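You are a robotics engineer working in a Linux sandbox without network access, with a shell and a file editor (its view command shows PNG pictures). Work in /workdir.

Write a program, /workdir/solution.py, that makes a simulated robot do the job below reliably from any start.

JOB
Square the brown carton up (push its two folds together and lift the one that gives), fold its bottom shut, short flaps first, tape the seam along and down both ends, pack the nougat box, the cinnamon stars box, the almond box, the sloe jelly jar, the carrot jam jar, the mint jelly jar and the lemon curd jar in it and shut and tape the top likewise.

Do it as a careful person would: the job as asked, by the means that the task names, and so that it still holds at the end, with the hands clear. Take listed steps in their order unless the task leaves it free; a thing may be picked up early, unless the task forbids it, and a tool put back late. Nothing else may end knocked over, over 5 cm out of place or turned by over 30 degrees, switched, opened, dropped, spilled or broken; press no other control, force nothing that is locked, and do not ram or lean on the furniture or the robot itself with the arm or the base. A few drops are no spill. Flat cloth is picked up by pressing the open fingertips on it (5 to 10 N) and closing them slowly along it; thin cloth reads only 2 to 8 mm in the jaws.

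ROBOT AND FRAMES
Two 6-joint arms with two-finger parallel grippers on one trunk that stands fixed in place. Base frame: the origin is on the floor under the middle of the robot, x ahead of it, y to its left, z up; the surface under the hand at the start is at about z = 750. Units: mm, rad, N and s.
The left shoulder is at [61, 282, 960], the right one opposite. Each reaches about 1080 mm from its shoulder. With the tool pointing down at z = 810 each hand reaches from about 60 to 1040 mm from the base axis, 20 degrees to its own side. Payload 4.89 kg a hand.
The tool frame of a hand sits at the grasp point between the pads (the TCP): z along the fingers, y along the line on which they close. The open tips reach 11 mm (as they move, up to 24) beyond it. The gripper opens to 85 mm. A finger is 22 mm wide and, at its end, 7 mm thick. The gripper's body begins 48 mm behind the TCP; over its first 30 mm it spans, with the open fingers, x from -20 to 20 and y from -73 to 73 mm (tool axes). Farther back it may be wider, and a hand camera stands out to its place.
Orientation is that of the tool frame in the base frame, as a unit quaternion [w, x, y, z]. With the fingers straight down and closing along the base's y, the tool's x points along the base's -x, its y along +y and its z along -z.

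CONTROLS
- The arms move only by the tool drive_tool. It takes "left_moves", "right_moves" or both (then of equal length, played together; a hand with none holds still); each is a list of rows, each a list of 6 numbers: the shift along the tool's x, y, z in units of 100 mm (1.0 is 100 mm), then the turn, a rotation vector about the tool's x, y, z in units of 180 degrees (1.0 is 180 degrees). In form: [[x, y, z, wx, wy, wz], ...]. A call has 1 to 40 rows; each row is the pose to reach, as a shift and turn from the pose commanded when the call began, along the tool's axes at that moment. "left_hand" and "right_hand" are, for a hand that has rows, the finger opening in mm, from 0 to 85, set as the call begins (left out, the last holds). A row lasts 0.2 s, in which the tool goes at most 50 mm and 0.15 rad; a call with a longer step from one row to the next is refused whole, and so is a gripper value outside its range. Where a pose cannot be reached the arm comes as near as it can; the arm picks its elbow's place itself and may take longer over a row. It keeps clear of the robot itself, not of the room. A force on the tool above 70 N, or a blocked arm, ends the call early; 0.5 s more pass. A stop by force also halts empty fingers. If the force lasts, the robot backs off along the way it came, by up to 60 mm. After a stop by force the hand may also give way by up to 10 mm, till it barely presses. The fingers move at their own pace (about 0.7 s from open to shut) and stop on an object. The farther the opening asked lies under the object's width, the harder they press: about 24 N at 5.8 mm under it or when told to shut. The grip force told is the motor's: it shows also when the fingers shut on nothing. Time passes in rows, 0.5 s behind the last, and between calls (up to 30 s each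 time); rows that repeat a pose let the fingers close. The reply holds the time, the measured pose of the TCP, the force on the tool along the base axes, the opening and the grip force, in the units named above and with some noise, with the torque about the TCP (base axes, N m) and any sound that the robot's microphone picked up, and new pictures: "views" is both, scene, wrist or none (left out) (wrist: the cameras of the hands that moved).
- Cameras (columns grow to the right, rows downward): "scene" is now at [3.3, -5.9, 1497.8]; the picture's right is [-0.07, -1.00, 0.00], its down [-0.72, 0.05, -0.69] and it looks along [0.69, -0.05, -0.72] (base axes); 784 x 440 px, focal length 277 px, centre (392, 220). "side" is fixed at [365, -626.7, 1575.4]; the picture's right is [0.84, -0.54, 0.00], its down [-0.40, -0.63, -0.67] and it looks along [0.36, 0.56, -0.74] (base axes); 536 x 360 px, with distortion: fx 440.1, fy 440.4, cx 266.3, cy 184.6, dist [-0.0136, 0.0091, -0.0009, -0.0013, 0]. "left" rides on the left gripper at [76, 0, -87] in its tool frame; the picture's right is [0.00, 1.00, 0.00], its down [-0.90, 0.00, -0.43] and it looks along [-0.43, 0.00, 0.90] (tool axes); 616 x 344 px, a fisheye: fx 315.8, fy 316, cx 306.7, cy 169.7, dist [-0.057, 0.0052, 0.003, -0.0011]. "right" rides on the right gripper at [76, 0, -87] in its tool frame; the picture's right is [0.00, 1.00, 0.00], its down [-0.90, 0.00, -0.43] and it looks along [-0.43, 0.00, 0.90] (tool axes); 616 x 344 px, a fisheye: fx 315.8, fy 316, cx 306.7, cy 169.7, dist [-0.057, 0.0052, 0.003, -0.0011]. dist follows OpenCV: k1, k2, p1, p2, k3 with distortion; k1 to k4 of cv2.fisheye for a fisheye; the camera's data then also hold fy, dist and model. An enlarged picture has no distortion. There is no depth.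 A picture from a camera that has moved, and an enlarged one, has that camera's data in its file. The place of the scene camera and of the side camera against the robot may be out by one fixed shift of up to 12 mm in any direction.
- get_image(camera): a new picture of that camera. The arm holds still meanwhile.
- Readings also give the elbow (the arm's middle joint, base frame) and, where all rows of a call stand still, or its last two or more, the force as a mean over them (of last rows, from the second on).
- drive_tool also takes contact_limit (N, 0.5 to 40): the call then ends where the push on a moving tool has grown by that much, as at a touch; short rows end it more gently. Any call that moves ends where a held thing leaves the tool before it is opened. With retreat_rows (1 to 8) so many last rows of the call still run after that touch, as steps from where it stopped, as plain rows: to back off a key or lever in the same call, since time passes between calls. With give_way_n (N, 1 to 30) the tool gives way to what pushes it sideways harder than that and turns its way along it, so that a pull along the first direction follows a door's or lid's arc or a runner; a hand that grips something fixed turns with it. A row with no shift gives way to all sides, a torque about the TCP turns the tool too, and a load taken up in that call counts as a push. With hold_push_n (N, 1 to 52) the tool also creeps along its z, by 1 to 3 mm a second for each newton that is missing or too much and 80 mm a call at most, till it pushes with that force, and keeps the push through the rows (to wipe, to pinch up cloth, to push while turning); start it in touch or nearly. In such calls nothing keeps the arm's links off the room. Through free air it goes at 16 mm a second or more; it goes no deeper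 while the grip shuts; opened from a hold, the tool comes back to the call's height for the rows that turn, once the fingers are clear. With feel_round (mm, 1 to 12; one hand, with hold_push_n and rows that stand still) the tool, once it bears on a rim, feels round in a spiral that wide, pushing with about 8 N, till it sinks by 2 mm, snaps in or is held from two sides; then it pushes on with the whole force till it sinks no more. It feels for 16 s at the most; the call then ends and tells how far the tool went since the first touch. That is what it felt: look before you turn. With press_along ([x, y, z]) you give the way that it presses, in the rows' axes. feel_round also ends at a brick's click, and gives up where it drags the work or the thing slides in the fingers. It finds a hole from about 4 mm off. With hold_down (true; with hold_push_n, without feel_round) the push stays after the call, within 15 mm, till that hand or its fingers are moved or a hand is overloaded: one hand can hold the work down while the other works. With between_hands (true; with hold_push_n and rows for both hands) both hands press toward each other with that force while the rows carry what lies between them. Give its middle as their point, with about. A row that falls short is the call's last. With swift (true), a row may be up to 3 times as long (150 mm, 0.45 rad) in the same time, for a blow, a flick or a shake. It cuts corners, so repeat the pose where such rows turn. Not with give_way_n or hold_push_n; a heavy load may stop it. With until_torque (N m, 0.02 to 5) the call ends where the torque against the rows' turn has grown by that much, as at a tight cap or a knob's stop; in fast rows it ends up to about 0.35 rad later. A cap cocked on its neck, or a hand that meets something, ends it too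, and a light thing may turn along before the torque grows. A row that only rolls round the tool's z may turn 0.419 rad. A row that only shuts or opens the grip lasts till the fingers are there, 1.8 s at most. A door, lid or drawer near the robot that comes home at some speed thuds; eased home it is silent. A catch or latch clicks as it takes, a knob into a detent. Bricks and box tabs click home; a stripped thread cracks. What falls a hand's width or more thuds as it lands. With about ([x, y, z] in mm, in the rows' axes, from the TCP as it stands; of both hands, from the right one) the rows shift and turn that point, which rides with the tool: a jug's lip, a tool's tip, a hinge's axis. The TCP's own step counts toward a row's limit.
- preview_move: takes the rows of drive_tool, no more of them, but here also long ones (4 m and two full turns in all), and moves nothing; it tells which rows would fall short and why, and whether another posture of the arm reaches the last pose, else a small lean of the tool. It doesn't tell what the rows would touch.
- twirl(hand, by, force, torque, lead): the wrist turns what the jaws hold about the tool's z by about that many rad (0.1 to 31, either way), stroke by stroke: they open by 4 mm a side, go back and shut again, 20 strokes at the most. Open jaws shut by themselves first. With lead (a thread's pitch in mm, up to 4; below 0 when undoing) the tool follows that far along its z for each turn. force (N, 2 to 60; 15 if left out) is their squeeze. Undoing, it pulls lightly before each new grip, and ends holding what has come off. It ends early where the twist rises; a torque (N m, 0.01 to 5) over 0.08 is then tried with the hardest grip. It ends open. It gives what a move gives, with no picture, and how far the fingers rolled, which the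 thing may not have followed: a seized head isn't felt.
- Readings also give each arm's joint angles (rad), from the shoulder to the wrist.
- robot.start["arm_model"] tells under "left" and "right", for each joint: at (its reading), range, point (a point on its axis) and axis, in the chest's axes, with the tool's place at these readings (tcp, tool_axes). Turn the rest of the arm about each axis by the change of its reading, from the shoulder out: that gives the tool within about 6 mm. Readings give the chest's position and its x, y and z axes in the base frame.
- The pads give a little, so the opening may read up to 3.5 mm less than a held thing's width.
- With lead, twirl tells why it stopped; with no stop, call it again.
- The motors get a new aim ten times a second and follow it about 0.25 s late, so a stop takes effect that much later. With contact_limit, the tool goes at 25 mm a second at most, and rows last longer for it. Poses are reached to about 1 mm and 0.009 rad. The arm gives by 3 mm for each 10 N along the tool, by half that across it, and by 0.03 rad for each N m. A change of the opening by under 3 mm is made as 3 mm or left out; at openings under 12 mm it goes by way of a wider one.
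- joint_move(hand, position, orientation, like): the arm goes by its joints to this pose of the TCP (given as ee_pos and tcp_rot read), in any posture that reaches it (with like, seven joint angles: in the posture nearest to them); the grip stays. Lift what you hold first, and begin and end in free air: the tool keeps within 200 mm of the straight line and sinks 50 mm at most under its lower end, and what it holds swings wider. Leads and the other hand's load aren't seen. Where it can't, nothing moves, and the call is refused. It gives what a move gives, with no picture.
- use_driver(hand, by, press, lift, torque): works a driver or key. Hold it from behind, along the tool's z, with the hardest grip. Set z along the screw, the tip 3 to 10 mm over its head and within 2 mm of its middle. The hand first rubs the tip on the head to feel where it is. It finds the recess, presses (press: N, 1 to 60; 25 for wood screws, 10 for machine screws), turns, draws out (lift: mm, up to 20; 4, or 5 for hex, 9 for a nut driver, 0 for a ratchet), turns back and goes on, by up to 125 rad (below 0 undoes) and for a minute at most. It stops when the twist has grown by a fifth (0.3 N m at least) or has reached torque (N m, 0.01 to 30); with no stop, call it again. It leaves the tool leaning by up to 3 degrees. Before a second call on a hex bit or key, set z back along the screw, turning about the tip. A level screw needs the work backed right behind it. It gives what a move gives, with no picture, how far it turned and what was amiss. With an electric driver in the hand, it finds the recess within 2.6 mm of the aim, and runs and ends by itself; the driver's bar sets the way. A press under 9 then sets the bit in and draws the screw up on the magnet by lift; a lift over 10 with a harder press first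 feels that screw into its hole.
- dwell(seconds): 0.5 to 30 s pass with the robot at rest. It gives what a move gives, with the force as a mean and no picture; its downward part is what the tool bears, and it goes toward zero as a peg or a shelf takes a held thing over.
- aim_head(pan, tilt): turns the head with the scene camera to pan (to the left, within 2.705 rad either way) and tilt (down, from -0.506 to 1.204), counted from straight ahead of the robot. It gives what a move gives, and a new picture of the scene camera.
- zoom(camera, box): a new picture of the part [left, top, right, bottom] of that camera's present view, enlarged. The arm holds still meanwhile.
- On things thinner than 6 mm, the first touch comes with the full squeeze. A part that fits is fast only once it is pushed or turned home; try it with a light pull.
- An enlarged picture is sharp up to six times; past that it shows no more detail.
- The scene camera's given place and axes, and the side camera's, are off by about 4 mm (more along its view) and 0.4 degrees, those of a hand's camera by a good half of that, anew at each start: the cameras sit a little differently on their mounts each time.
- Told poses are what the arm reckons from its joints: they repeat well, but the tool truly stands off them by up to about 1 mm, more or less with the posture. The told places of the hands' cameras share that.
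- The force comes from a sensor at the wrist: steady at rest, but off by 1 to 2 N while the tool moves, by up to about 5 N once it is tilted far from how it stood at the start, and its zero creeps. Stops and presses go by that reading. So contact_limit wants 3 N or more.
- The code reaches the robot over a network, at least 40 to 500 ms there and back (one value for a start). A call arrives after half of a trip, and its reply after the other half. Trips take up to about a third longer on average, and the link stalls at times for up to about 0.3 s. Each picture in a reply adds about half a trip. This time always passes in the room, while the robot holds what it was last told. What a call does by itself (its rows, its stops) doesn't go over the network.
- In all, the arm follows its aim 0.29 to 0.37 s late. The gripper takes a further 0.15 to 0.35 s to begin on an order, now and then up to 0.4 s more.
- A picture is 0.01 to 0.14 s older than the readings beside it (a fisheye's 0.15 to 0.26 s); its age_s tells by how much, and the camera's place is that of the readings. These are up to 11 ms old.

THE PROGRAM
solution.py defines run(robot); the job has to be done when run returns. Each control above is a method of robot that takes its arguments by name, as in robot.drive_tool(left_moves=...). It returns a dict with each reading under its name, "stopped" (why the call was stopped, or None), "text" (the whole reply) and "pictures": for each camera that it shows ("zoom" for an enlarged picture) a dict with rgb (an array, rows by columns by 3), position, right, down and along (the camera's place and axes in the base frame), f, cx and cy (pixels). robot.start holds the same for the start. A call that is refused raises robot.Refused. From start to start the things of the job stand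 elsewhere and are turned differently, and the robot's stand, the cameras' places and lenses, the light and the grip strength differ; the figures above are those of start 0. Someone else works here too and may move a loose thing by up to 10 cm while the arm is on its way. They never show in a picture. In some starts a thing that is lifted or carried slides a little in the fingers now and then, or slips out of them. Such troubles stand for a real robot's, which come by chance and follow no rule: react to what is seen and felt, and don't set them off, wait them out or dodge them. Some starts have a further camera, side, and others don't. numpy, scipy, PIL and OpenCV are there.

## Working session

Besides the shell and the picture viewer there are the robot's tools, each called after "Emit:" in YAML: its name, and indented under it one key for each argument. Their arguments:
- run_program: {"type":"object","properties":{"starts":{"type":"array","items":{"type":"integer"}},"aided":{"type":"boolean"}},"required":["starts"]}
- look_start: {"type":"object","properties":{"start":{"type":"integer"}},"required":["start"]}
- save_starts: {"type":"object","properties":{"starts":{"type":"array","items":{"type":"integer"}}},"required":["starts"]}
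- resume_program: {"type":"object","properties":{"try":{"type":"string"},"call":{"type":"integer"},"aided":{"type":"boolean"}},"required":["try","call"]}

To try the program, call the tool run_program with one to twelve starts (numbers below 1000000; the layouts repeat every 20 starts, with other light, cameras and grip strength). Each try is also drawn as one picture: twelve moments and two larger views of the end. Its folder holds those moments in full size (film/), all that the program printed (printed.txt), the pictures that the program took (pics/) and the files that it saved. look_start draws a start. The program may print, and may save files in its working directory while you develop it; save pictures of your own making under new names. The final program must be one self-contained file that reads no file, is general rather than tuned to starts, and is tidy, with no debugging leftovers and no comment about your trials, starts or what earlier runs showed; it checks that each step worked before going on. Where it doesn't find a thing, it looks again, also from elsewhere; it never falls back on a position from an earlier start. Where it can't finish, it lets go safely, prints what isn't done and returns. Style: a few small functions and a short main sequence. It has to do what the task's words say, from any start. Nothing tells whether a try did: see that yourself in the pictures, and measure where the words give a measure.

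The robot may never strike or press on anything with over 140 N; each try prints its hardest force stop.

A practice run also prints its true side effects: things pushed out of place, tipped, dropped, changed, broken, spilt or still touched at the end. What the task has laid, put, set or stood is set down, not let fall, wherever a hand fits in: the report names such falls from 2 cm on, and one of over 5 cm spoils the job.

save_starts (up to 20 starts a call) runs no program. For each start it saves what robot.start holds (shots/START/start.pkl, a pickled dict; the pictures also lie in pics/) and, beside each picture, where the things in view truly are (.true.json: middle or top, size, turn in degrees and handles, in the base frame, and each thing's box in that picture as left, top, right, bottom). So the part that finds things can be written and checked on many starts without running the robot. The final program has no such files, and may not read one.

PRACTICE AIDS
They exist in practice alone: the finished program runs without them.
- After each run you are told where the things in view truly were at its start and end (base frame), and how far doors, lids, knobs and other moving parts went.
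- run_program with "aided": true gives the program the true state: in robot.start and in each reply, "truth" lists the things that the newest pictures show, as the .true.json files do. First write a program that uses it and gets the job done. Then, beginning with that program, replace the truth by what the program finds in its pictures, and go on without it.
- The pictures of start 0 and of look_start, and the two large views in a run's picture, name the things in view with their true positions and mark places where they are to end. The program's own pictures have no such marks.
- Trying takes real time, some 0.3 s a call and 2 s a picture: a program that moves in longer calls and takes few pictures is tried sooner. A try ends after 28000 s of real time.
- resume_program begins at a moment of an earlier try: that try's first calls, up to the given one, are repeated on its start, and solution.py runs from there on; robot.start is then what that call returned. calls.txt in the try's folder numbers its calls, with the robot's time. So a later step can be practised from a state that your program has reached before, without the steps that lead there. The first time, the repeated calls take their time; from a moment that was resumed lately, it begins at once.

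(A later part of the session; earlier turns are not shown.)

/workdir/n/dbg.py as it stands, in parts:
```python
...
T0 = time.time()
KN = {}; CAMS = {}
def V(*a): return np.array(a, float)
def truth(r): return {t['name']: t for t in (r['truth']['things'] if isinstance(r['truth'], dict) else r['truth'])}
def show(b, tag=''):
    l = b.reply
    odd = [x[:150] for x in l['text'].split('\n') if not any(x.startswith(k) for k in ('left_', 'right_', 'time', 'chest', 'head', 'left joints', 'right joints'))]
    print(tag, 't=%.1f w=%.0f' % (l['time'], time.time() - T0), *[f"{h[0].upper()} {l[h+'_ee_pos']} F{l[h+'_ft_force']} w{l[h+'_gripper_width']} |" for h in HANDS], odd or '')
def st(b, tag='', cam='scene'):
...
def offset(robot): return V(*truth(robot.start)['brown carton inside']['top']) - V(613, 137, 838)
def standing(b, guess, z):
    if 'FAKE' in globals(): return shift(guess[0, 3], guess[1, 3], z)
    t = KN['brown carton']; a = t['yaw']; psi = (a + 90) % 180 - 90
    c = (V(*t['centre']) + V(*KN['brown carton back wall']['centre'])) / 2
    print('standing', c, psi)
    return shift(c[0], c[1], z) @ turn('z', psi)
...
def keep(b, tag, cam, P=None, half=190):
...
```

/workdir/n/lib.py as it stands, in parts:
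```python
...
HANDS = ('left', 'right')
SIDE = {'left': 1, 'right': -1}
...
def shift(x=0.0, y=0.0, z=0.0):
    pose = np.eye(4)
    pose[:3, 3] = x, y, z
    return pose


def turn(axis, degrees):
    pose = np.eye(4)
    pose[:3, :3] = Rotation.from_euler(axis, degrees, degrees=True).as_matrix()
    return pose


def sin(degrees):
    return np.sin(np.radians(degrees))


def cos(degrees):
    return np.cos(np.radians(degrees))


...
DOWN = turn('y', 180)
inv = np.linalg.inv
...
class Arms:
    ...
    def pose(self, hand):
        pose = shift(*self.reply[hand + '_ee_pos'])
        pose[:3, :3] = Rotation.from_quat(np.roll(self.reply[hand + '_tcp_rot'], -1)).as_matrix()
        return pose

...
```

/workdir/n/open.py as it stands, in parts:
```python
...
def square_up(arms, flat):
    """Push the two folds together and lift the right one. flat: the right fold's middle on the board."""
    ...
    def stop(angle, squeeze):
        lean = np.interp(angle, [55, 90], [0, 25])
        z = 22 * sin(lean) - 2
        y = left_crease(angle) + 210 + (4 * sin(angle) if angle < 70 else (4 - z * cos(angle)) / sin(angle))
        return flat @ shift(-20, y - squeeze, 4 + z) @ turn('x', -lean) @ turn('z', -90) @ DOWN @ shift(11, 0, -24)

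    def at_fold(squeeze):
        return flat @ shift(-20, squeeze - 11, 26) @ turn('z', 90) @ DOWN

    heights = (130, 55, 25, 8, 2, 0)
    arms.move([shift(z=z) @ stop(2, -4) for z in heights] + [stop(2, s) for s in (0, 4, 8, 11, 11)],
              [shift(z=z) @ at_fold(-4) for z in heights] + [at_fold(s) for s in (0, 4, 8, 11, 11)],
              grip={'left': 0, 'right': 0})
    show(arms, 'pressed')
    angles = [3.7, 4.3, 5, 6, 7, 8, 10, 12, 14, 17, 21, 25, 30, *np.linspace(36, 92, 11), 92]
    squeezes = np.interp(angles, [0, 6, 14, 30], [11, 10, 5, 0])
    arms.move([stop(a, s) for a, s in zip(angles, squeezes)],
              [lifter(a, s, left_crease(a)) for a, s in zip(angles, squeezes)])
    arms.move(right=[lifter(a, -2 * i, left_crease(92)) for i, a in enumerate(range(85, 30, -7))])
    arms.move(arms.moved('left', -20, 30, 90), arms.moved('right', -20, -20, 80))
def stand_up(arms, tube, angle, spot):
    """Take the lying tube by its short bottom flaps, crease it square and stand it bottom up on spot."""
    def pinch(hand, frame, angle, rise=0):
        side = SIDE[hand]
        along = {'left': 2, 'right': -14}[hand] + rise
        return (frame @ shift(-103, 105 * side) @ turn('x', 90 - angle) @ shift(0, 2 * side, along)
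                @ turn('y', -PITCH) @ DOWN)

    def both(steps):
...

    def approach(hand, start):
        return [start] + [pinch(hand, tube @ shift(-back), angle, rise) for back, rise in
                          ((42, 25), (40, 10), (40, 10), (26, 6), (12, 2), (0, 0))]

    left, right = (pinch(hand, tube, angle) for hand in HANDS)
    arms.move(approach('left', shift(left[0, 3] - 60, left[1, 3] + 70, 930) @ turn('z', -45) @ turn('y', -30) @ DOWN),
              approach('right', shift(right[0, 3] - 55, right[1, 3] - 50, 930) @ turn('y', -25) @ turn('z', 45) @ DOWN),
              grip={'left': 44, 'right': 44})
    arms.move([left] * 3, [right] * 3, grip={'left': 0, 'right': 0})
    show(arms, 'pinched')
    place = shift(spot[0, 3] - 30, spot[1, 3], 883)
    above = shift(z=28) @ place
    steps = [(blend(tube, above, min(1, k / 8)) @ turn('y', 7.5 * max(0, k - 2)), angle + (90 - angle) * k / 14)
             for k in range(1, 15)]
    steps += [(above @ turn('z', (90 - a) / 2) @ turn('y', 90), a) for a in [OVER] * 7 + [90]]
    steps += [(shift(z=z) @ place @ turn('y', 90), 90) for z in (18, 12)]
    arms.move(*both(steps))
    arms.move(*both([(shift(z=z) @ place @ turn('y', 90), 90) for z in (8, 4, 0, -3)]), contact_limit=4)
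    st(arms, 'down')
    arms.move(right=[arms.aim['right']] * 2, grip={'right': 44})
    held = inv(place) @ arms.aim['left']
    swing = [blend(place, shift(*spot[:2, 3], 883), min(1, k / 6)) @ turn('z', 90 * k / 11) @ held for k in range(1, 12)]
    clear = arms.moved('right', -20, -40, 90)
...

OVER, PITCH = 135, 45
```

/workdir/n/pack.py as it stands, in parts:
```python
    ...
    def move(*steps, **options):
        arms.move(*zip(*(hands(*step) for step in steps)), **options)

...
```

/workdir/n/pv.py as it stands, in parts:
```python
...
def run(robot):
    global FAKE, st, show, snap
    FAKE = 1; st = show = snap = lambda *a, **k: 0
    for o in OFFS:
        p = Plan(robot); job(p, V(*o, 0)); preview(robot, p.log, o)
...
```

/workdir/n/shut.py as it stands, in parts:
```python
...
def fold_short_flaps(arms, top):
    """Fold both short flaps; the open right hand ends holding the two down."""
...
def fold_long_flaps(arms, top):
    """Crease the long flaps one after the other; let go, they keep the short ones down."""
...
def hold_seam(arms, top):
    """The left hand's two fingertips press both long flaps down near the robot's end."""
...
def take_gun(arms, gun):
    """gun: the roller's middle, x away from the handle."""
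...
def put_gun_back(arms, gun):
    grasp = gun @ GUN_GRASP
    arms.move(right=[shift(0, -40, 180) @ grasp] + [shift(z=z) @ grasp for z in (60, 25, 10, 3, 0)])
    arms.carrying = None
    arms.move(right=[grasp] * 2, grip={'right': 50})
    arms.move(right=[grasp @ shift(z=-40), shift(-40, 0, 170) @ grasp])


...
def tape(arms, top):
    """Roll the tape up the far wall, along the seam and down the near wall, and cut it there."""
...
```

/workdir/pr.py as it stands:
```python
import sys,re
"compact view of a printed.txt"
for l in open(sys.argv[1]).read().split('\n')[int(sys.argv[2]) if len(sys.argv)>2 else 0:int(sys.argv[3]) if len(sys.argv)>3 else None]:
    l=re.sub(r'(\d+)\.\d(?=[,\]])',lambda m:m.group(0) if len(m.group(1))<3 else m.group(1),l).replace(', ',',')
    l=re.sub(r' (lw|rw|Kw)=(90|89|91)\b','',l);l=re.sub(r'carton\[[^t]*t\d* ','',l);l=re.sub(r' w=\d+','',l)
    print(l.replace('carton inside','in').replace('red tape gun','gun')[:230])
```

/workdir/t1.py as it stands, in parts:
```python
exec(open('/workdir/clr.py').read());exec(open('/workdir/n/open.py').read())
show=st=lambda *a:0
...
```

Emit:
resume_program:
  try: "028_start14"
  call: 106
  aided: true

```text
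start 14: the program ran to its end; ended at 393 s after 97 calls; force stops 0; side effects: none; picture: runs/030_start14/film.png
truly, at the start (base frame, mm): brown carton middle [649.0, 102.0, 764.0], turned -90.0 degrees; nougat box middle [612.0, -365.0, 792.0], turned 34.0 degrees; brown carton inside top [607.0, 102.0, 838.0], turned -90.0 degrees; cinnamon stars box middle [745.0, -366.0, 792.0], turned -90.0 degrees; almond box middle [811.0, -367.0, 792.0], turned -90.0 degrees; sloe jelly jar middle [827.0, 370.0, 794.0], turned 162.0 degrees; carrot jam jar middle [615.0, 295.0, 794.0], turned -74.0 degrees; mint jelly jar middle [539.0, 282.0, 794.0], turned 78.0 degrees; lemon curd jar middle [718.0, 270.0, 794.0], turned -20.0 degrees; red tape gun middle [651.0, -240.0, 791.0], turned 3.0 degrees; brown carton right bottom flap middle [567.0, -76.0, 766.0], turned to -0.0 degrees (shut 90.0, open 0.0); brown carton left wall middle [649.0, 134.0, 770.0], turned to 2.0 degrees (shut 90.0, open 0.0); brown carton left top flap middle [730.0, 134.0, 770.0], turned to 0.0 degrees (shut 90.0, open 0.0); brown carton back bottom flap middle [563.0, -43.0, 773.0], turned to 0.0 degrees (shut 90.0, open 0.0); brown carton right wall middle [648.0, -76.0, 766.0], turned to 2.0 degrees (shut 90.0, open 0.0); brown carton left bottom flap middle [568.0, 135.0, 770.0], turned to 0.0 degrees (shut 90.0, open 0.0)
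truly, at the end (base frame, mm): brown carton middle [598.0, -70.0, 812.0], turned 177.0 degrees; nougat box middle [604.0, 52.0, 795.0], turned -3.0 degrees; cinnamon stars box middle [599.0, -41.0, 795.0], turned 177.0 degrees; almond box middle [602.0, 3.0, 795.0], turned -3.0 degrees; mint jelly jar middle [536.0, -21.0, 801.0], turned 81.0 degrees; lemon curd jar middle [539.0, 36.0, 801.0], turned -29.0 degrees; brown carton back wall middle [606.0, 78.0, 812.0], turned to 90.2 degrees (shut 90.0, open 0.0); brown carton left top flap middle [672.0, 0.0, 856.0], turned to 90.0 degrees (shut 90.0, open 0.0); brown carton back top flap middle [604.0, 41.0, 860.0], turned to 90.3 degrees (shut 90.0, open 0.0); brown carton left wall middle [708.0, -2.0, 812.0], turned to 89.8 degrees (shut 90.0, open 0.0); red tape gun middle [653.0, -238.0, 791.0], turned 3.0 degrees; parcel work board middle [659.0, -16.0, 756.0], turned -90.0 degrees; brown carton front top flap middle [600.0, -34.0, 860.0], turned to 90.3 degrees (shut 90.0, open 0.0); brown carton right top flap middle [532.0, 8.0, 856.0], turned to 90.0 degrees (shut 90.0, open 0.0); brown carton front bottom flap middle [600.0, -34.0, 764.0], turned to 90.0 degrees (shut 90.0, open 0.0); brown carton right bottom flap middle [532.0, 8.0, 767.0], turned to 89.7 degrees (shut 90.0, open 0.0)
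truly, parts that move: brown carton right bottom flap turns from 90 (shut) to 0 (open) degrees: -0 at the start, -0 to 89.9 on the way, 89.7 at the end; brown carton left wall turns from 90 (shut) to 0 (open) degrees: 2 at the start, 2 to 89.8 on the way, 89.8 at the end; brown carton left top flap turns from 90 (shut) to 0 (open) degrees: 0 at the start, -0.7 to 96.4 on the way, 90 at the end; brown carton back bottom flap turns from 90 (shut) to 0 (open) degrees: 0 at the start, 0 to 90.2 on the way, 90 at the end; brown carton right wall turns from 90 (shut) to 0 (open) degrees: 2 at the start, 2 to 89.8 on the way, 89.8 at the end; brown carton left bottom flap turns from 90 (shut) to 0 (open) degrees: 0 at the start, 0 to 89.9 on the way, 89.7 at the end; brown carton front top flap turns from 90 (shut) to 0 (open) degrees: -35.1 at the start, -35.1 to 90.3 on the way, 90.3 at the end; brown carton back top flap turns from 90 (shut) to 0 (open) degrees: -35.2 at the start, -35.2 to 90.8 on the way, 90.3 at the end
4, -0.4, 4.8] w85.1 | 
      carton[597, -70, 812] y177 t90 ftf=-35 rtf=97 ltf=96 fbf=90 Kw=90 Ktf=-35 Kbf=90 rw=90
creased t=328.3 w=642 L [607.9, 130.7, 988.4] F[-0.7, -1.0, -0.9] w0.0 | R [593.5, -121.4, 988.8] F[-0.5, 3.3, 1.5] w0.0 | 
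      carton[597, -70, 812] y177 t90 ftf=44 Ktf=49 Kw=90 rtf=87 ltf=87 rw=90 Kbf=90 fbf=90
held t=335.8 w=695 L [530.1, 7.1, 881.9] F[2.3, 0.6, 18.7] w58.1 | R [593.2, -122.0, 989.6] F[-0.3, 3.3, 1.5] w0.0 | 
      carton[597, -70, 812] y177 t90 rtf=90 rw=90 ftf=90 Ktf=90 rbf=90 Kw=90 fbf=90 Kbf=90
gun t=345.9 w=783 L [530.0, 7.0, 881.9] F[1.8, 0.6, 18.6] w58.1 | R [598.8, -298.3, 972.5] F[-2.9, 0.7, -5.9] w22.0 | 
      carton[597, -70, 812] y177 t90 rtf=90 rw=90 red tape gun[651, -278, 970] y3.0 t1 ftf=90 Ktf=90 rbf=90 Kw=90 fbf=90
 bear 11.0 6.8 t=352.8 w=856 L [530.0, 7.1, 881.8] F[-0.2, 0.6, 19.1] w58.9 | R [765.2, -4.4, 1005.3] F[6.6, 3.0, -2.3] w22.0 | ['heard: rip']
wall t=354.4 w=870 L [530.0, 7.1, 881.8] F[-0.1, 0.6, 18.9] w58.9 | R [765.3, -5.3, 1047.0] F[5.2, 2.6, -3.5] w22.4 | ['heard: rip']
 bear 5.0 8.1 t=358.0 w=902 L [529.9, 7.0, 881.8] F[0.3, 0.3, 18.2] w58.5 | R [636.2, 2.2, 1060.3] F[-2.8, 3.6, 5.3] w22.0 | ['heard: rip']
top t=359.8 w=918 L [530.0, 7.0, 881.8] F[0.2, 0.5, 18.5] w58.5 | R [565.7, 5.7, 1059.8] F[-0.6, 3.3, 2.9] w22.0 | ['heard: rip']
round t=371.1 w=1011 L [683.3, 33.3, 885.5] F[-3.9, -0.8, 19.0] w0.0 | R [332.6, 17.2, 995.6] F[-3.3, 3.4, -2.9] w22.0 | ['heard: rip, rip']
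 bear 8.0 4.4 t=372.5 w=1025 L [683.4, 33.3, 885.5] F[-3.2, -0.8, 18.6] w0.0 | R [344.6, 17.3, 995.1] F[-7.7, 4.2, -3.2] w22.0 | ['heard: rip']
 bear 9.9 5.4 t=373.7 w=1036 L [683.5, 33.3, 885.5] F[-2.7, -1.0, 18.8] w0.0 | R [346.2, 17.7, 994.6] F[-8.7, 3.8, -2.5] w22.4 | 
cut t=376.7 w=1065 L [683.8, 33.2, 885.7] F[-1.5, -1.1, 18.5] w0.0 | R [395.1, 15.2, 985.5] F[-7.9, 4.6, -4.7] w22.8 | ['heard: rip, snap, rip, snap']
heard heard: ripheard: ripheard: ripheard: ripheard: rip, ripheard: ripheard: rip, snap, rip, snap
taped t=383.8 w=1119 L [726.0, 142.9, 888.2] F[-0.2, -1.5, -0.9] w85.1 | R [366.9, -183.7, 1116.0] F[-1.9, 3.8, -3.4] w22.4 | 
      carton[598, -70, 812] y177 t90 red tape gun[413, -185, 1083] y-3.0 t91 Kw=90 ltf=90 Ktf=90 lw=90 ftf=90 rtf=90 fbf=90 rbf=90
end t=392.6 w=1170 L [725.7, 142.6, 888.6] F[0.1, -2.1, -1.0] w85.1 | R [558.4, -258.5, 962.2] F[-3.6, 0.3, -2.1] w49.8 | 
      carton[598, -70, 812] y177 t90 Kw=90 ltf=90 Ktf=90 lw=90 red tape gun[653, -238, 791] y3.0 t0 ftf=90 rtf=90 fbf=90 rbf=90
```

```bash
cd /workdir && python3 pr.py runs/030_start14/printed.txt 0 30 | cut -c1-170; ls runs/030_start14 runs/030_start14/pics | tr '\n' ' '; python3 - <<'EOF'
import pickle,glob,cv2,numpy as np
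ims=[]
for f in sorted(glob.glob('/workdir/runs/030_start14/k*.pkl')):
    d=pickle.load(open(f,'rb')); print(f[-8:],d['tag'],d['pic']['rgb'].shape,round(d['pic']['f']),len(d['fresh']))
    if d['tag'] in('shorts','creased','gun','pre gun','far','taped','end','left lemon curd jar') or f.endswith('013.pkl'):
        im=cv2.resize(d['pic']['rgb'][...,::-1],(520,292),interpolation=cv2.INTER_AREA); cv2.putText(im,d['tag'],(3,14),0,.5,(0,0,255)); ims.append(im)
while len(ims)%3: ims.append(ims[0]*0)
cv2.imwrite('/workdir/v/m.png',np.vstack([np.hstack(ims[i:i+3]) for i in range(0,len(ims),3)]))
EOF
```

```text
boxes t=224.8 L [598,269,1052] F[-0.1,0.1,0.2] w0.0 | R [599,-250,1043] F[-0.2,0.4,-0.2] w69.2 | ['taken']
      ftf=-35 Ktf=-35 gun[651,-239,791] y3.0 t0
sloe jelly jar -30 -36 -26
held sloe jelly jar t=232.1 L [825,371,827] F[0.4,-0.2,0.4] w50.2 | R [599,-249,1043] F[-0.2,0.2,-0.5] w69.2 | 
placed False -1.4 t=240.9 L [663,-18.8,834] F[1.3,-0.4,1.0] w50.2 | R [599,-249,1043] F[-0.4,0.1,-0.4] w69.2 | 
packed t=244.8 L [644,-10.5,985] F[0.5,-0.4,0.2] w57.4 | R [599,-249,1043] F[-0.5,-0.1,0.1] w69.2 | 
      in[598,9,770] y180 t ftf=-35 Ktf=-35 lbf=90
    in carton [ 67. -30.  39.] 155.0 0
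carrot jam jar 30 36 -26
held carrot jam jar t=252.7 L [614,295,827] F[0.6,-0.2,0.8] w48.6 | R [599,-249,1043] F[-0.3,-0.1,-0.1] w69.2 | 
placed True 1.3 t=261.0 L [663,38.1,837] F[0.1,0.2,1.5] w48.6 | R [599,-249,1043] F[-0.4,0.7,-0.1] w69.2 | ["stopped in row 2 (left hand): the force on the tool changed b
packed t=264.3 L [643,28.6,986] F[0.6,0.1,0.0] w57.4 | R [599,-249,1043] F[-0.5,0.7,0.3] w69.2 | 
      in[598,9,770] y180 t Ktf=-35 ftf=-35 lbf=90
    in carton [66. 30. 39.] -67.0 0
mint jelly jar 30 36 26
held mint jelly jar t=272.0 L [536,281,828] F[-0.4,0.3,-0.1] w49.0 | R [599,-249,1043] F[-0.7,0.2,0.1] w69.2 | 
placed True 0.0 t=280.7 L [532,-21.1,836] F[-0.9,0.1,-0.2] w49.0 | R [599,-249,1043] F[-0.7,0.8,-0.2] w69.2 | ["stopped in row 2 (left hand): the force on the tool change
packed t=283.9 L [553,-11.3,986] F[-0.5,0.1,-0.8] w57.8 | R [599,-249,1043] F[-0.8,0.6,0.0] w69.2 | 
      ftf=-35 Ktf=-35 rbf=90 fbf=90
    in carton [-64. -28.  39.] 84.0 0
lemon curd jar -30 -36 26
held lemon curd jar t=291.7 L [716,271,827] F[-0.5,0.1,-0.1] w49.8 | R [599,-249,1043] F[-0.7,0.4,-0.3] w69.2 | 
placed True -1.1 t=300.3 L [532,38.0,834] F[-0.3,0.3,0.3] w49.8 | R [599,-249,1043] F[-0.9,0.5,-0.3] w69.2 | ["stopped in row 2 (left hand): the force on the tool changed
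packed t=305.6 L [598,269,1051] F[-0.1,0.0,-0.2] w56.6 | R [599,-249,1043] F[0.1,0.3,0.1] w69.2 | 
      ftf=-35 Ktf=-35 gun[651,-239,791] y3.0 t0 fbf=90
    in carton [-66.  27.  39.] -26.0 0
shorts t=314.8 L [602,176,979] F[-0.5,-0.7,-0.8] w0.0 | R [598,-24.1,862] F[-0.4,-0.4,4.8] w85.1 | 
      ftf=-35 rtf=97 ltf=96 fbf=90 Ktf=-35 Kbf=90
creased t=328.3 L [607,130,988] F[-0.7,-1.0,-0.9] w0.0 | R [593,-121,988] F[-0.5,3.3,1.5] w0.0 | 
      ftf=44 Ktf=49 rtf=87 ltf=87 Kbf=90 fbf=90
runs/030_start14: calls.txt film film.png k001.pkl k002.pkl k003.pkl k004.pkl k005.pkl k006.pkl k007.pkl k008.pkl k009.pkl k010.pkl k011.pkl k012.pkl k013.pkl k014.pkl k015.pkl k016.pkl k017.pkl k018.pkl k019.pkl k020.pkl pics printed.txt solution.py  runs/030_start14/pics: 137_scene.json 137_scene.png 138_scene.json 138_scene.png 139_scene.json 139_scene.png 140_zoom.json 140_zoom.png 142_left.json 142_left.png 150_left.json 150_left.png 151_scene.json 151_scene.png 152_zoom.json 152_zoom.png 154_left.json 154_left.png 162_left.json 162_left.png 163_scene.json 163_scene.png 164_zoom.json 164_zoom.png 166_left.json 166_left.png 174_left.json 174_left.png 175_scene.json 175_scene.png 176_zoom.json 176_zoom.png 178_left.json 178_left.png 186_left.json 186_left.png 188_scene.json 188_scene.png 189_zoom.json 189_zoom.png 190_side.json 190_side.png 191_zoom.json 191_zoom.png 194_scene.json 194_scene.png 195_zoom.json 195_zoom.png 201_scene.json 201_scene.png 202_zoom.json 202_zoom.png 206_scene.json 206_scene.png 207_zoom.json 207_zoom.png 209_right.json 209_right.png 213_scene.json 213_scene.png 214_zoom.json 214_zoom.png 231_left.json 231_left.png 232_scene.json 232_scene.png 233_zoom.json 233_zoom.png 237_scene.json 237_scene.png 238_zoom.json 238_zoom.png 239_zoom.json 239_zoom.png k001.pkl boxes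 (440, 784, 3) 1011 16
k002.pkl pre sloe jelly jar (344, 616, 3) 316 16
k003.pkl left sloe jelly jar (344, 616, 3) 316 16
k004.pkl packed (440, 784, 3) 1011 16
k005.pkl pre carrot jam jar (344, 616, 3) 316 16
k006.pkl left carrot jam jar (344, 616, 3) 316 16
k007.pkl packed (440, 784, 3) 1011 16
k008.pkl pre mint jelly jar (344, 616, 3) 316 16
k009.pkl left mint jelly jar (344, 616, 3) 316 16
k010.pkl packed (440, 784, 3) 1011 16
k011.pkl pre lemon curd jar (344, 616, 3) 316 16
k012.pkl left lemon curd jar (344, 616, 3) 316 16
k013.pkl packed (440, 784, 3) 1011 16
k014.pkl shorts (440, 784, 3) 1011 16
k015.pkl creased (440, 784, 3) 1011 16
k016.pkl pre gun (344, 616, 3) 316 16
k017.pkl gun (440, 784, 3) 1011 16
k018.pkl far (344, 616, 3) 316 16
k019.pkl taped (440, 784, 3) 1011 16
k020.pkl end (440, 784, 3) 1011 16
```

View /workdir/v/m.png

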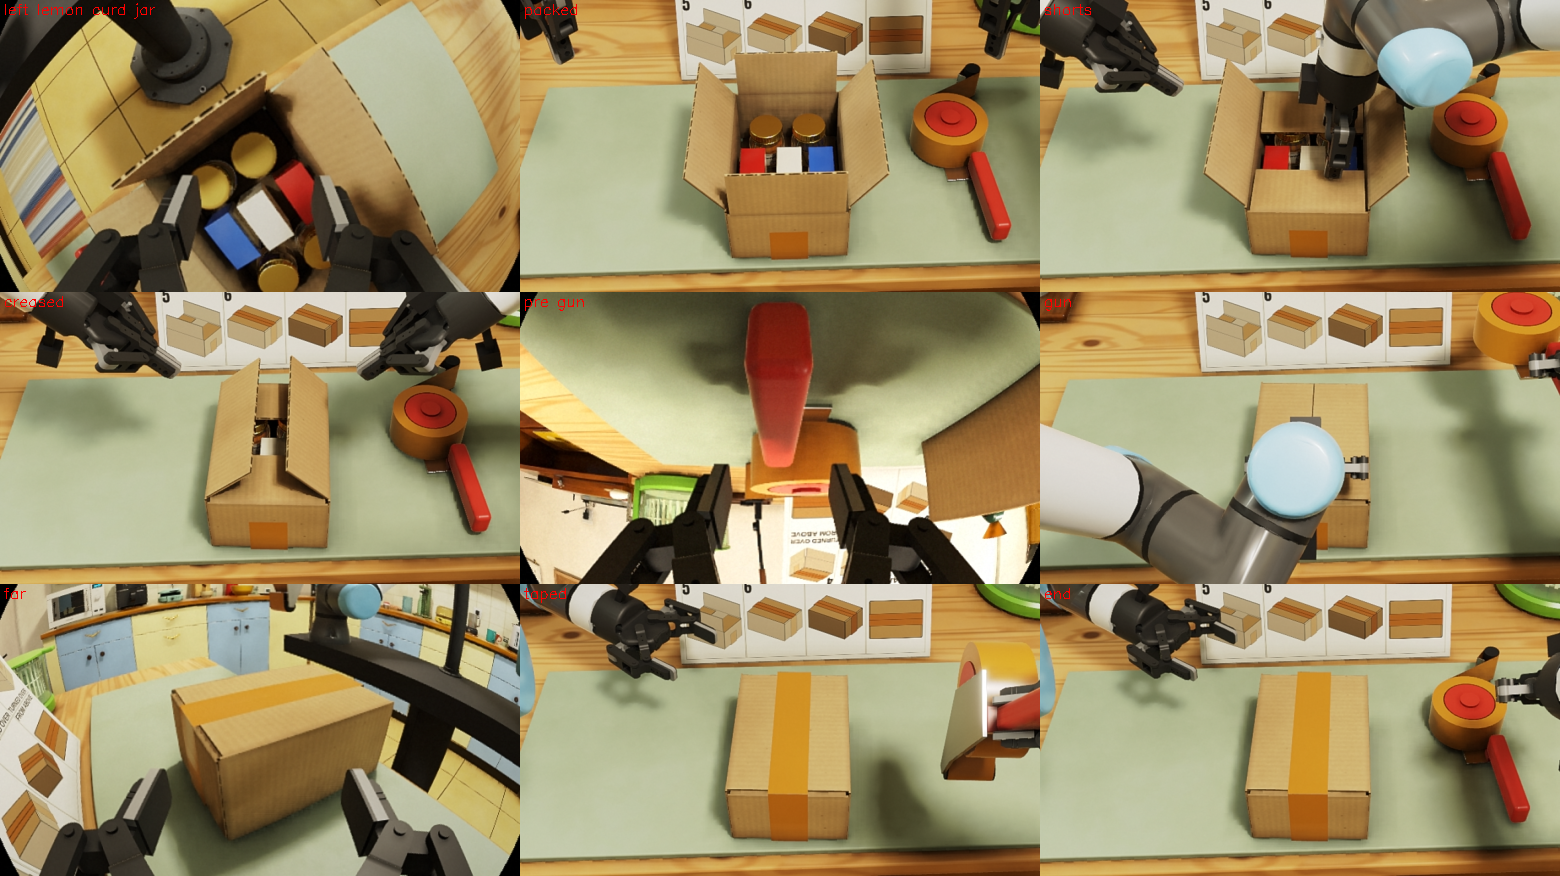

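```bash
cd /workdir && python3 - <<'EOF'
import pickle,numpy as np
exec(open('n/lib.py').read())
for n in range(20):
    s=pickle.load(open(f'shots/{n}/start.pkl','rb')); out=[]
    class R: start=s
    a=Arms(R)
    for k,c in s['pictures'].items():
        if k=='side': continue
        t=f"{k} {c['rgb'].shape[1]}x{c['rgb'].shape[0]} f{c['f']:.0f} {c.get('model','')[:4]}"
        if k in HANDS: t+=' '+str((inv(a.pose(k))@[*c['position'],1])[:3].round().astype(int).tolist())+str((a.pose(k)[:3,:3].T@c['along']).round(2).tolist())
        else: t+=' '+str(np.round(c['position']).astype(int).tolist())+' '+str(c.get('dist',''))
        out.append(t)
    if n%2==0: print(n,*out,s['head pan, tilt'],[np.round(s[h+'_ee_pos']).astype(int).tolist() for h in HANDS])
EOF
cat > n/pv2.py <<'EOF'
def job(arms, o):
    global bear_on
    bear_on = lambda arms, pose, n, d, g: (arms.move(right=[pose(d)] * 2, step=8), d)[1]
    O = shift(*o); spot = shift(max(605 + o[0], 530), max(45 + o[1], 0), 762); a = 35
    def mark(t): print('   ', t, arms.n + 1, end=';')
    square_up(arms, O @ shift(655, -113, 762)); mark('stand')
    stand_up(arms, O @ shift(655, 79 - 72.5 * cos(a), 766 + 72.5 * sin(a)), a, spot); mark('shorts')
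    gun = O @ shift(802, -247, 791) @ turn('z', 3)
    for top in (spot @ shift(2, -4, 171) @ turn('z', -7), spot @ shift(0, -5, 100) @ turn('z', -3)):
        fold_short_flaps(arms, top); fold_long_flaps(arms, top); hold_seam(arms, top); mark('gun')
        take_gun(arms, gun); mark('tape'); tape(arms, top); mark('back'); put_gun_back(arms, gun)
    print()
OFFS = [(-100, -50), (-104, 13), (-55, -112), (-100, 100), (50, -50)]
EOF
sed -i 's/st = show = snap = lambda/st = show = snap = keep = lambda/; s/global FAKE, st, show, snap/global FAKE, st, show, snap, keep/' n/pv.py; ./mk.sh lib.py dbg.py open.py shut.py pack.py pv.py pv2.py
```

```text
0 scene 784x440 f277  [3, -6, 1498]  right 616x344 f316 fish [76, -1, -87][-0.43, 0.0, 0.9] left 616x344 f316 fish [76, 0, -87][-0.43, 0.0, 0.9] [-0.066, 0.806] [[603, 290, 1077], [458, -123, 1183]]
2 scene 784x440 f313  [1, 8, 1494]  right 616x344 f316 fish [76, 0, -87][-0.43, -0.0, 0.9] left 616x344 f316 fish [76, 0, -87][-0.43, -0.0, 0.9] [0.094, 0.845] [[500, 343, 1077], [551, -102, 1117]]
4 scene 784x440 f326  [3, -2, 1497]  right 616x344 f316 fish [76, 0, -87][-0.43, -0.0, 0.9] left 616x344 f316 fish [76, 1, -87][-0.43, -0.0, 0.9] [-0.017, 0.813] [[540, 262, 1112], [639, -158, 1059]]
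6 scene 784x440 f280  [4, -1, 1499]  right 616x344 f316 fish [77, 0, -87][-0.43, 0.0, 0.9] left 616x344 f316 fish [76, 1, -87][-0.43, -0.0, 0.9] [-0.009, 0.791] [[705, 329, 1020], [535, -167, 1016]]
8 scene 784x440 f366  [5, 6, 1500]  right 616x344 f316 fish [76, 0, -87][-0.43, 0.0, 0.9] left 616x344 f316 fish [76, 0, -86][-0.43, 0.0, 0.9] [0.061, 0.78] [[635, 432, 1062], [549, -115, 1040]]
10 scene 784x440 f317  [2, 1, 1495]  right 616x344 f316 fish [76, 1, -87][-0.43, -0.0, 0.9] left 616x344 f316 fish [76, 1, -86][-0.43, -0.0, 0.9] [0.012, 0.838] [[620, 275, 1048], [532, -177, 1105]]
12 scene 784x440 f363  [0, -5, 1493]  right 616x344 f316 fish [76, 1, -87][-0.43, -0.0, 0.9] left 616x344 f316 fish [76, 0, -87][-0.43, -0.0, 0.9] [-0.061, 0.864] [[631, 292, 1035], [537, -159, 1024]]
14 scene 784x440 f331  [3, -3, 1497]  right 616x344 f316 fish [75, 0, -87][-0.43, 0.0, 0.9] left 616x344 f316 fish [75, 0, -86][-0.43, -0.0, 0.9] [-0.035, 0.812] [[659, 271, 1066], [551, -245, 1038]]
16 scene 784x440 f313  [-1, 12, 1492]  right 616x344 f316 fish [75, 0, -87][-0.43, 0.0, 0.9] left 616x344 f316 fish [75, -1, -86][-0.43, 0.0, 0.9] [0.138, 0.866] [[606, 520, 1091], [472, -46, 1114]]
18 scene 784x440 f283  [5, 25, 1506]  right 616x344 f316 fish [76, 0, -87][-0.43, -0.0, 0.9] left 616x344 f316 fish [75, 0, -86][-0.43, 0.0, 0.9] [0.269, 0.716] [[693, 416, 1053], [542, -142, 1090]]
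```

Emit:
run_program:
  starts: [14]

```text
start 14: the program ran to its end; ended at 6 s after 30 calls; force stops 0; side effects: none; picture: runs/031_start14/film.png
truly, at the start (base frame, mm): brown carton middle [649.0, 102.0, 764.0], turned -90.0 degrees; nougat box middle [612.0, -365.0, 792.0], turned 34.0 degrees; brown carton inside top [607.0, 102.0, 838.0], turned -90.0 degrees; cinnamon stars box middle [745.0, -366.0, 792.0], turned -90.0 degrees; almond box middle [811.0, -367.0, 792.0], turned -90.0 degrees; sloe jelly jar middle [827.0, 370.0, 794.0], turned 162.0 degrees; carrot jam jar middle [615.0, 295.0, 794.0], turned -74.0 degrees; mint jelly jar middle [539.0, 282.0, 794.0], turned 78.0 degrees; lemon curd jar middle [718.0, 270.0, 794.0], turned -20.0 degrees; red tape gun middle [651.0, -240.0, 791.0], turned 3.0 degrees; brown carton right bottom flap middle [567.0, -76.0, 766.0], turned to -0.0 degrees (shut 90.0, open 0.0); brown carton left wall middle [649.0, 134.0, 770.0], turned to 2.0 degrees (shut 90.0, open 0.0); brown carton left top flap middle [730.0, 134.0, 770.0], turned to 0.0 degrees (shut 90.0, open 0.0); brown carton back bottom flap middle [563.0, -43.0, 773.0], turned to 0.0 degrees (shut 90.0, open 0.0); brown carton right wall middle [648.0, -76.0, 766.0], turned to 2.0 degrees (shut 90.0, open 0.0); brown carton left bottom flap middle [568.0, 135.0, 770.0], turned to 0.0 degrees (shut 90.0, open 0.0)
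truly, at the end (base frame, mm): brown carton middle [649.0, 102.0, 764.0], turned -90.0 degrees; nougat box middle [612.0, -365.0, 792.0], turned 34.0 degrees; brown carton inside top [607.0, 102.0, 838.0], turned -90.0 degrees; cinnamon stars box middle [745.0, -366.0, 792.0], turned -90.0 degrees; almond box middle [811.0, -367.0, 792.0], turned -90.0 degrees; sloe jelly jar middle [827.0, 370.0, 794.0], turned 162.0 degrees; carrot jam jar middle [615.0, 295.0, 794.0], turned -74.0 degrees; mint jelly jar middle [539.0, 282.0, 794.0], turned 78.0 degrees; lemon curd jar middle [718.0, 270.0, 794.0], turned -20.0 degrees; red tape gun middle [651.0, -240.0, 791.0], turned 3.0 degrees; brown carton right bottom flap middle [567.0, -76.0, 766.0], turned to -0.0 degrees (shut 90.0, open 0.0); brown carton left wall middle [649.0, 134.0, 770.0], turned to 2.0 degrees (shut 90.0, open 0.0); brown carton left top flap middle [730.0, 134.0, 770.0], turned to 0.0 degrees (shut 90.0, open 0.0); brown carton back bottom flap middle [563.0, -43.0, 773.0], turned to 0.0 degrees (shut 90.0, open 0.0); brown carton left bottom flap middle [568.0, 135.0, 770.0], turned to 0.0 degrees (shut 90.0, open 0.0); brown carton back wall middle [648.0, -43.0, 773.0], turned to 178.0 degrees (shut 90.0, open 0.0)
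truly, parts that move: brown carton right bottom flap turns from 90 (shut) to 0 (open) degrees: -0 at the start, -0 to -0 on the way, -0 at the end; brown carton left wall turns from 90 (shut) to 0 (open) degrees: 2 at the start, 2 to 2 on the way, 2 at the end; brown carton left top flap turns from 90 (shut) to 0 (open) degrees: 0 at the start, 0 to 0 on the way, 0 at the end; brown carton back bottom flap turns from 90 (shut) to 0 (open) degrees: 0 at the start, 0 to 0 on the way, 0 at the end; brown carton right wall turns from 90 (shut) to 0 (open) degrees: 2 at the start, 2 to 2 on the way, 2 at the end; brown carton left bottom flap turns from 90 (shut) to 0 (open) degrees: 0 at the start, 0 to 0 on the way, 0 at the end; brown carton back wall turns from 90 (shut) to 0 (open) degrees: 178 at the start, 178 to 178 on the way, 178 at the end
pe 50;    back 62;
(-104, 13) calls (1, 0) (12, 2) ["right hand would fall short: row 22, 23 (row 22: the arm would meet the robot's body; short by 10.0 mm and 0.122 rad; another posture of the arm reaches the last pose)"]
     row 22 (5, 17) [406. 117. 825.] [406. -83. 812.]
(-104, 13) calls (12, 3) (20, 12) ['every row is in reach']
(-104, 13) calls (21, 1) (36, 5) ['every row is in reach']
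(-104, 13) calls (36, 7) (45, 2) ['every row is in reach']
(-104, 13) calls (45, 5) (58, 1) ['every row is in reach']
(-104, 13) calls (58, 3) (64, 3) ['every row is in reach']
    stand 5;    shorts 13;    gun 20;    tape 24;    back 36;    gun 46;    tape 50;    back 62;
(-55, -112) calls (1, 0) (10, 24) ["left hand would fall short: row 22 (row 22: the arm would meet the robot's body; short by 12.0 mm and 0.105 rad; another posture of the arm reaches the last pose)", "right hand would fall short: row 22 (row 22: the arm would meet the robot's body; short by 35.0 mm and 0.471 rad; another posture of the arm reaches the last pose)"]
     row 22 (5, 17) [455.  -8. 825.] [ 455. -208.  812.]
(-55, -112) calls (12, 1) (20, 10) ['every row is in reach']
(-55, -112) calls (20, 11) (34, 8) ['every row is in reach']
(-55, -112) calls (35, 1) (43, 13) ['every row is in reach']
(-55, -112) calls (43, 18) (56, 7) ['every row is in reach']
(-55, -112) calls (56, 9) (64, 3) ['every row is in reach']
    stand 5;    shorts 13;    gun 20;    tape 24;    back 36;    gun 46;    tape 50;    back 62;
(-100, 100) calls (1, 0) (10, 24) ["right hand would fall short: row 24 (row 24: the arm would meet the robot's body; short by 8.0 mm and 0.105 rad; another posture of the arm reaches the last pose)"]
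     row 24 (5, 17) [410. 204. 825.] [410.   4. 812.]
(-100, 100) calls (12, 1) (20, 10) ['every row is in reach']
(-100, 100) calls (20, 11) (36, 1) ['every row is in reach']
(-100, 100) calls (36, 3) (44, 1) ['every row is in reach']
(-100, 100) calls (44, 3) (57, 1) ['every row is in reach']
(-100, 100) calls (57, 7) (64, 3) ['every row is in reach']
    stand 5;    shorts 13;    gun 20;    tape 24;    back 36;    gun 46;    tape 50;    back 62;
(50, -50) calls (1, 0) (10, 24) ['every row is in reach']
(50, -50) calls (12, 1) (20, 10) ['every row is in reach']
(50, -50) calls (20, 11) (36, 1) ['every row is in reach']
(50, -50) calls (36, 3) (44, 1) ['every row is in reach']
(50, -50) calls (44, 3) (57, 1) ['every row is in reach']
(50, -50) calls (57, 7) (64, 3) ['every row is in reach']
```

```bash
cd /workdir && python3 - <<'EOF'
s=open('n/open.py').read()
s=s.replace("""    def pinch(hand, frame, angle, rise=0):
        side = SIDE[hand]
        along = {'left': 2, 'right': -14}[hand] + rise
        return (frame @ shift(-103, 105 * side) @ turn('x', 90 - angle) @ shift(0, 2 * side, along)
                @ turn('y', -PITCH) @ DOWN)
""","""    def pinch(hand, frame, angle, back=0, rise=0):
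        side = SIDE[hand]
        along = {'left': 2, 'right': -14}[hand] + rise
        return (frame @ shift(-103 - back, 105 * side) @ turn('x', 90 - angle) @ shift(0, 2 * side, along)
                @ turn('y', 0.3 * back - 45) @ DOWN)
""").replace("pinch(hand, tube @ shift(-back), angle, rise)","pinch(hand, tube, angle, back, rise)").replace("grip={'left': 44, 'right': 44})","grip={'left': 38, 'right': 38})").replace("[OVER] * 7","[135] * 7").replace("\n\nOVER, PITCH = 135, 45","")
s=s.replace("""    heights = (130, 55, 25, 8, 2, 0)
""","""    arms.move(shift(z=120) @ stop(2, -4), shift(z=120) @ at_fold(-4), grip={'left': 0, 'right': 0})
    keep(arms, 'hover', 'left'); keep(arms, 'hover', 'right'); keep(arms, 'hover', 'scene', flat[:3, 3] + V(0, 178, 0))
    heights = (55, 25, 8, 2, 0)
""").replace(""" for s in (0, 4, 8, 11, 11)],
              grip={'left': 0, 'right': 0})""",""" for s in (0, 4, 8, 11, 11)])""")
open('n/open.py','w').write(s)
EOF
cat > n/x6.py <<'EOF'
def run(robot):
    import sys; sys.stdout = open('log.txt', 'w', buffering=1); print('T0', T0)
    o = offset(robot); o[2] = 0; arms = Arms(robot); KN.update(truth(robot.start))
    O = shift(*o); spot = shift(max(605 + o[0], 530), max(45 + o[1], 0), 762); c = spot[:3, 3] + V(0, 0, 120)
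    try:
        arms.move(*[shift(540, 20 + 340 * SIDE[h], 1130) @ turn('z', -60 * SIDE[h]) @ DOWN for h in HANDS])
        st(arms, 'park'); keep(arms, 'survey', 'scene', V(640, 20, 780) + o, 310)
        square_up(arms, O @ shift(655, -113, 762)); st(arms, 'rel'); keep(arms, 'tube', 'scene', V(655, 70, 800) + o)
        a = 35 if 'FAKE' in globals() else KN['brown carton left wall']['now']
        ins = V(613, 79, 0) + o if 'FAKE' in globals() else KN['brown carton inside']['top']
        stand_up(arms, shift(ins[0] + 42, ins[1] - 72.5 * cos(a), 766 + 72.5 * sin(a)), a, spot); st(arms, 'yawed'); keep(arms, 'yawed', 'scene', c)
        if 'FAKE' not in globals() and KN['brown carton']['centre'][2] < 870: return
        fold_short_flaps(arms, standing(arms, spot, 933)); st(arms, 'shorts'); keep(arms, 'shorts', 'scene', c)
        fold_long_flaps(arms, standing(arms, spot, 933)); st(arms, 'creased'); keep(arms, 'creased', 'scene', c)
        arms.move(O @ shift(680, 340, 960) @ DOWN, O @ shift(640, -230, 960) @ DOWN, grip={'left': 66, 'right': 50})
        keep(arms, 'jars', 'left'); keep(arms, 'gun', 'right')
        arms.move(O @ shift(640, 340, 910) @ turn('y', -26) @ DOWN, O @ shift(720, -345, 910) @ turn('y', 10) @ DOWN, grip={'left': 66, 'right': 77})
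        keep(arms, 'jars', 'left'); keep(arms, 'boxes', 'right'); show(arms, 'end')
    except Failed as e:
        st(arms, 'FAILED ' + str(e)); keep(arms, 'failed', 'scene', c)
EOF
./mk.sh lib.py dbg.py open.py shut.py pack.py x6.py; mkdir -p /tmp/f && cd /tmp/f && for n in 5 11 16 18; do python3 /workdir/fake.py $n; grep '!!' log.txt; done
```

```text
  !! near call 3 {'r-roll': (-4, 5)}
  !! near call 4 {'r-roll': (8, 10), 'l-carrot jam jar': (-4, 24)}
  !! near call 5 {'l-carrot jam jar': (-4, 7)}
  !! near call 7 {'r-trunk': (0, 18), 'r-board': (6, 22)}
  !! near call 8 {'r-board': (6, 0)}
  !! near call 3 {'r-roll': (-4, 5)}
  !! near call 4 {'r-roll': (8, 10), 'l-carrot jam jar': (0, 24)}
  !! near call 5 {'l-carrot jam jar': (0, 7)}
  !! near call 7 {'r-board': (6, 22)}
  !! near call 8 {'r-board': (6, 0)}
  !! near call 3 {'r-roll': (-4, 4)}
  !! near call 4 {'r-roll': (8, 10)}
  !! near call 7 {'r-board': (6, 22)}
  !! near call 8 {'r-board': (6, 0)}
  !! near call 3 {'r-roll': (-4, 4)}
  !! near call 4 {'r-roll': (8, 10)}
  !! near call 7 {'r-trunk': (4, 19), 'r-board': (6, 22)}
  !! near call 8 {'r-board': (6, 0)}
```

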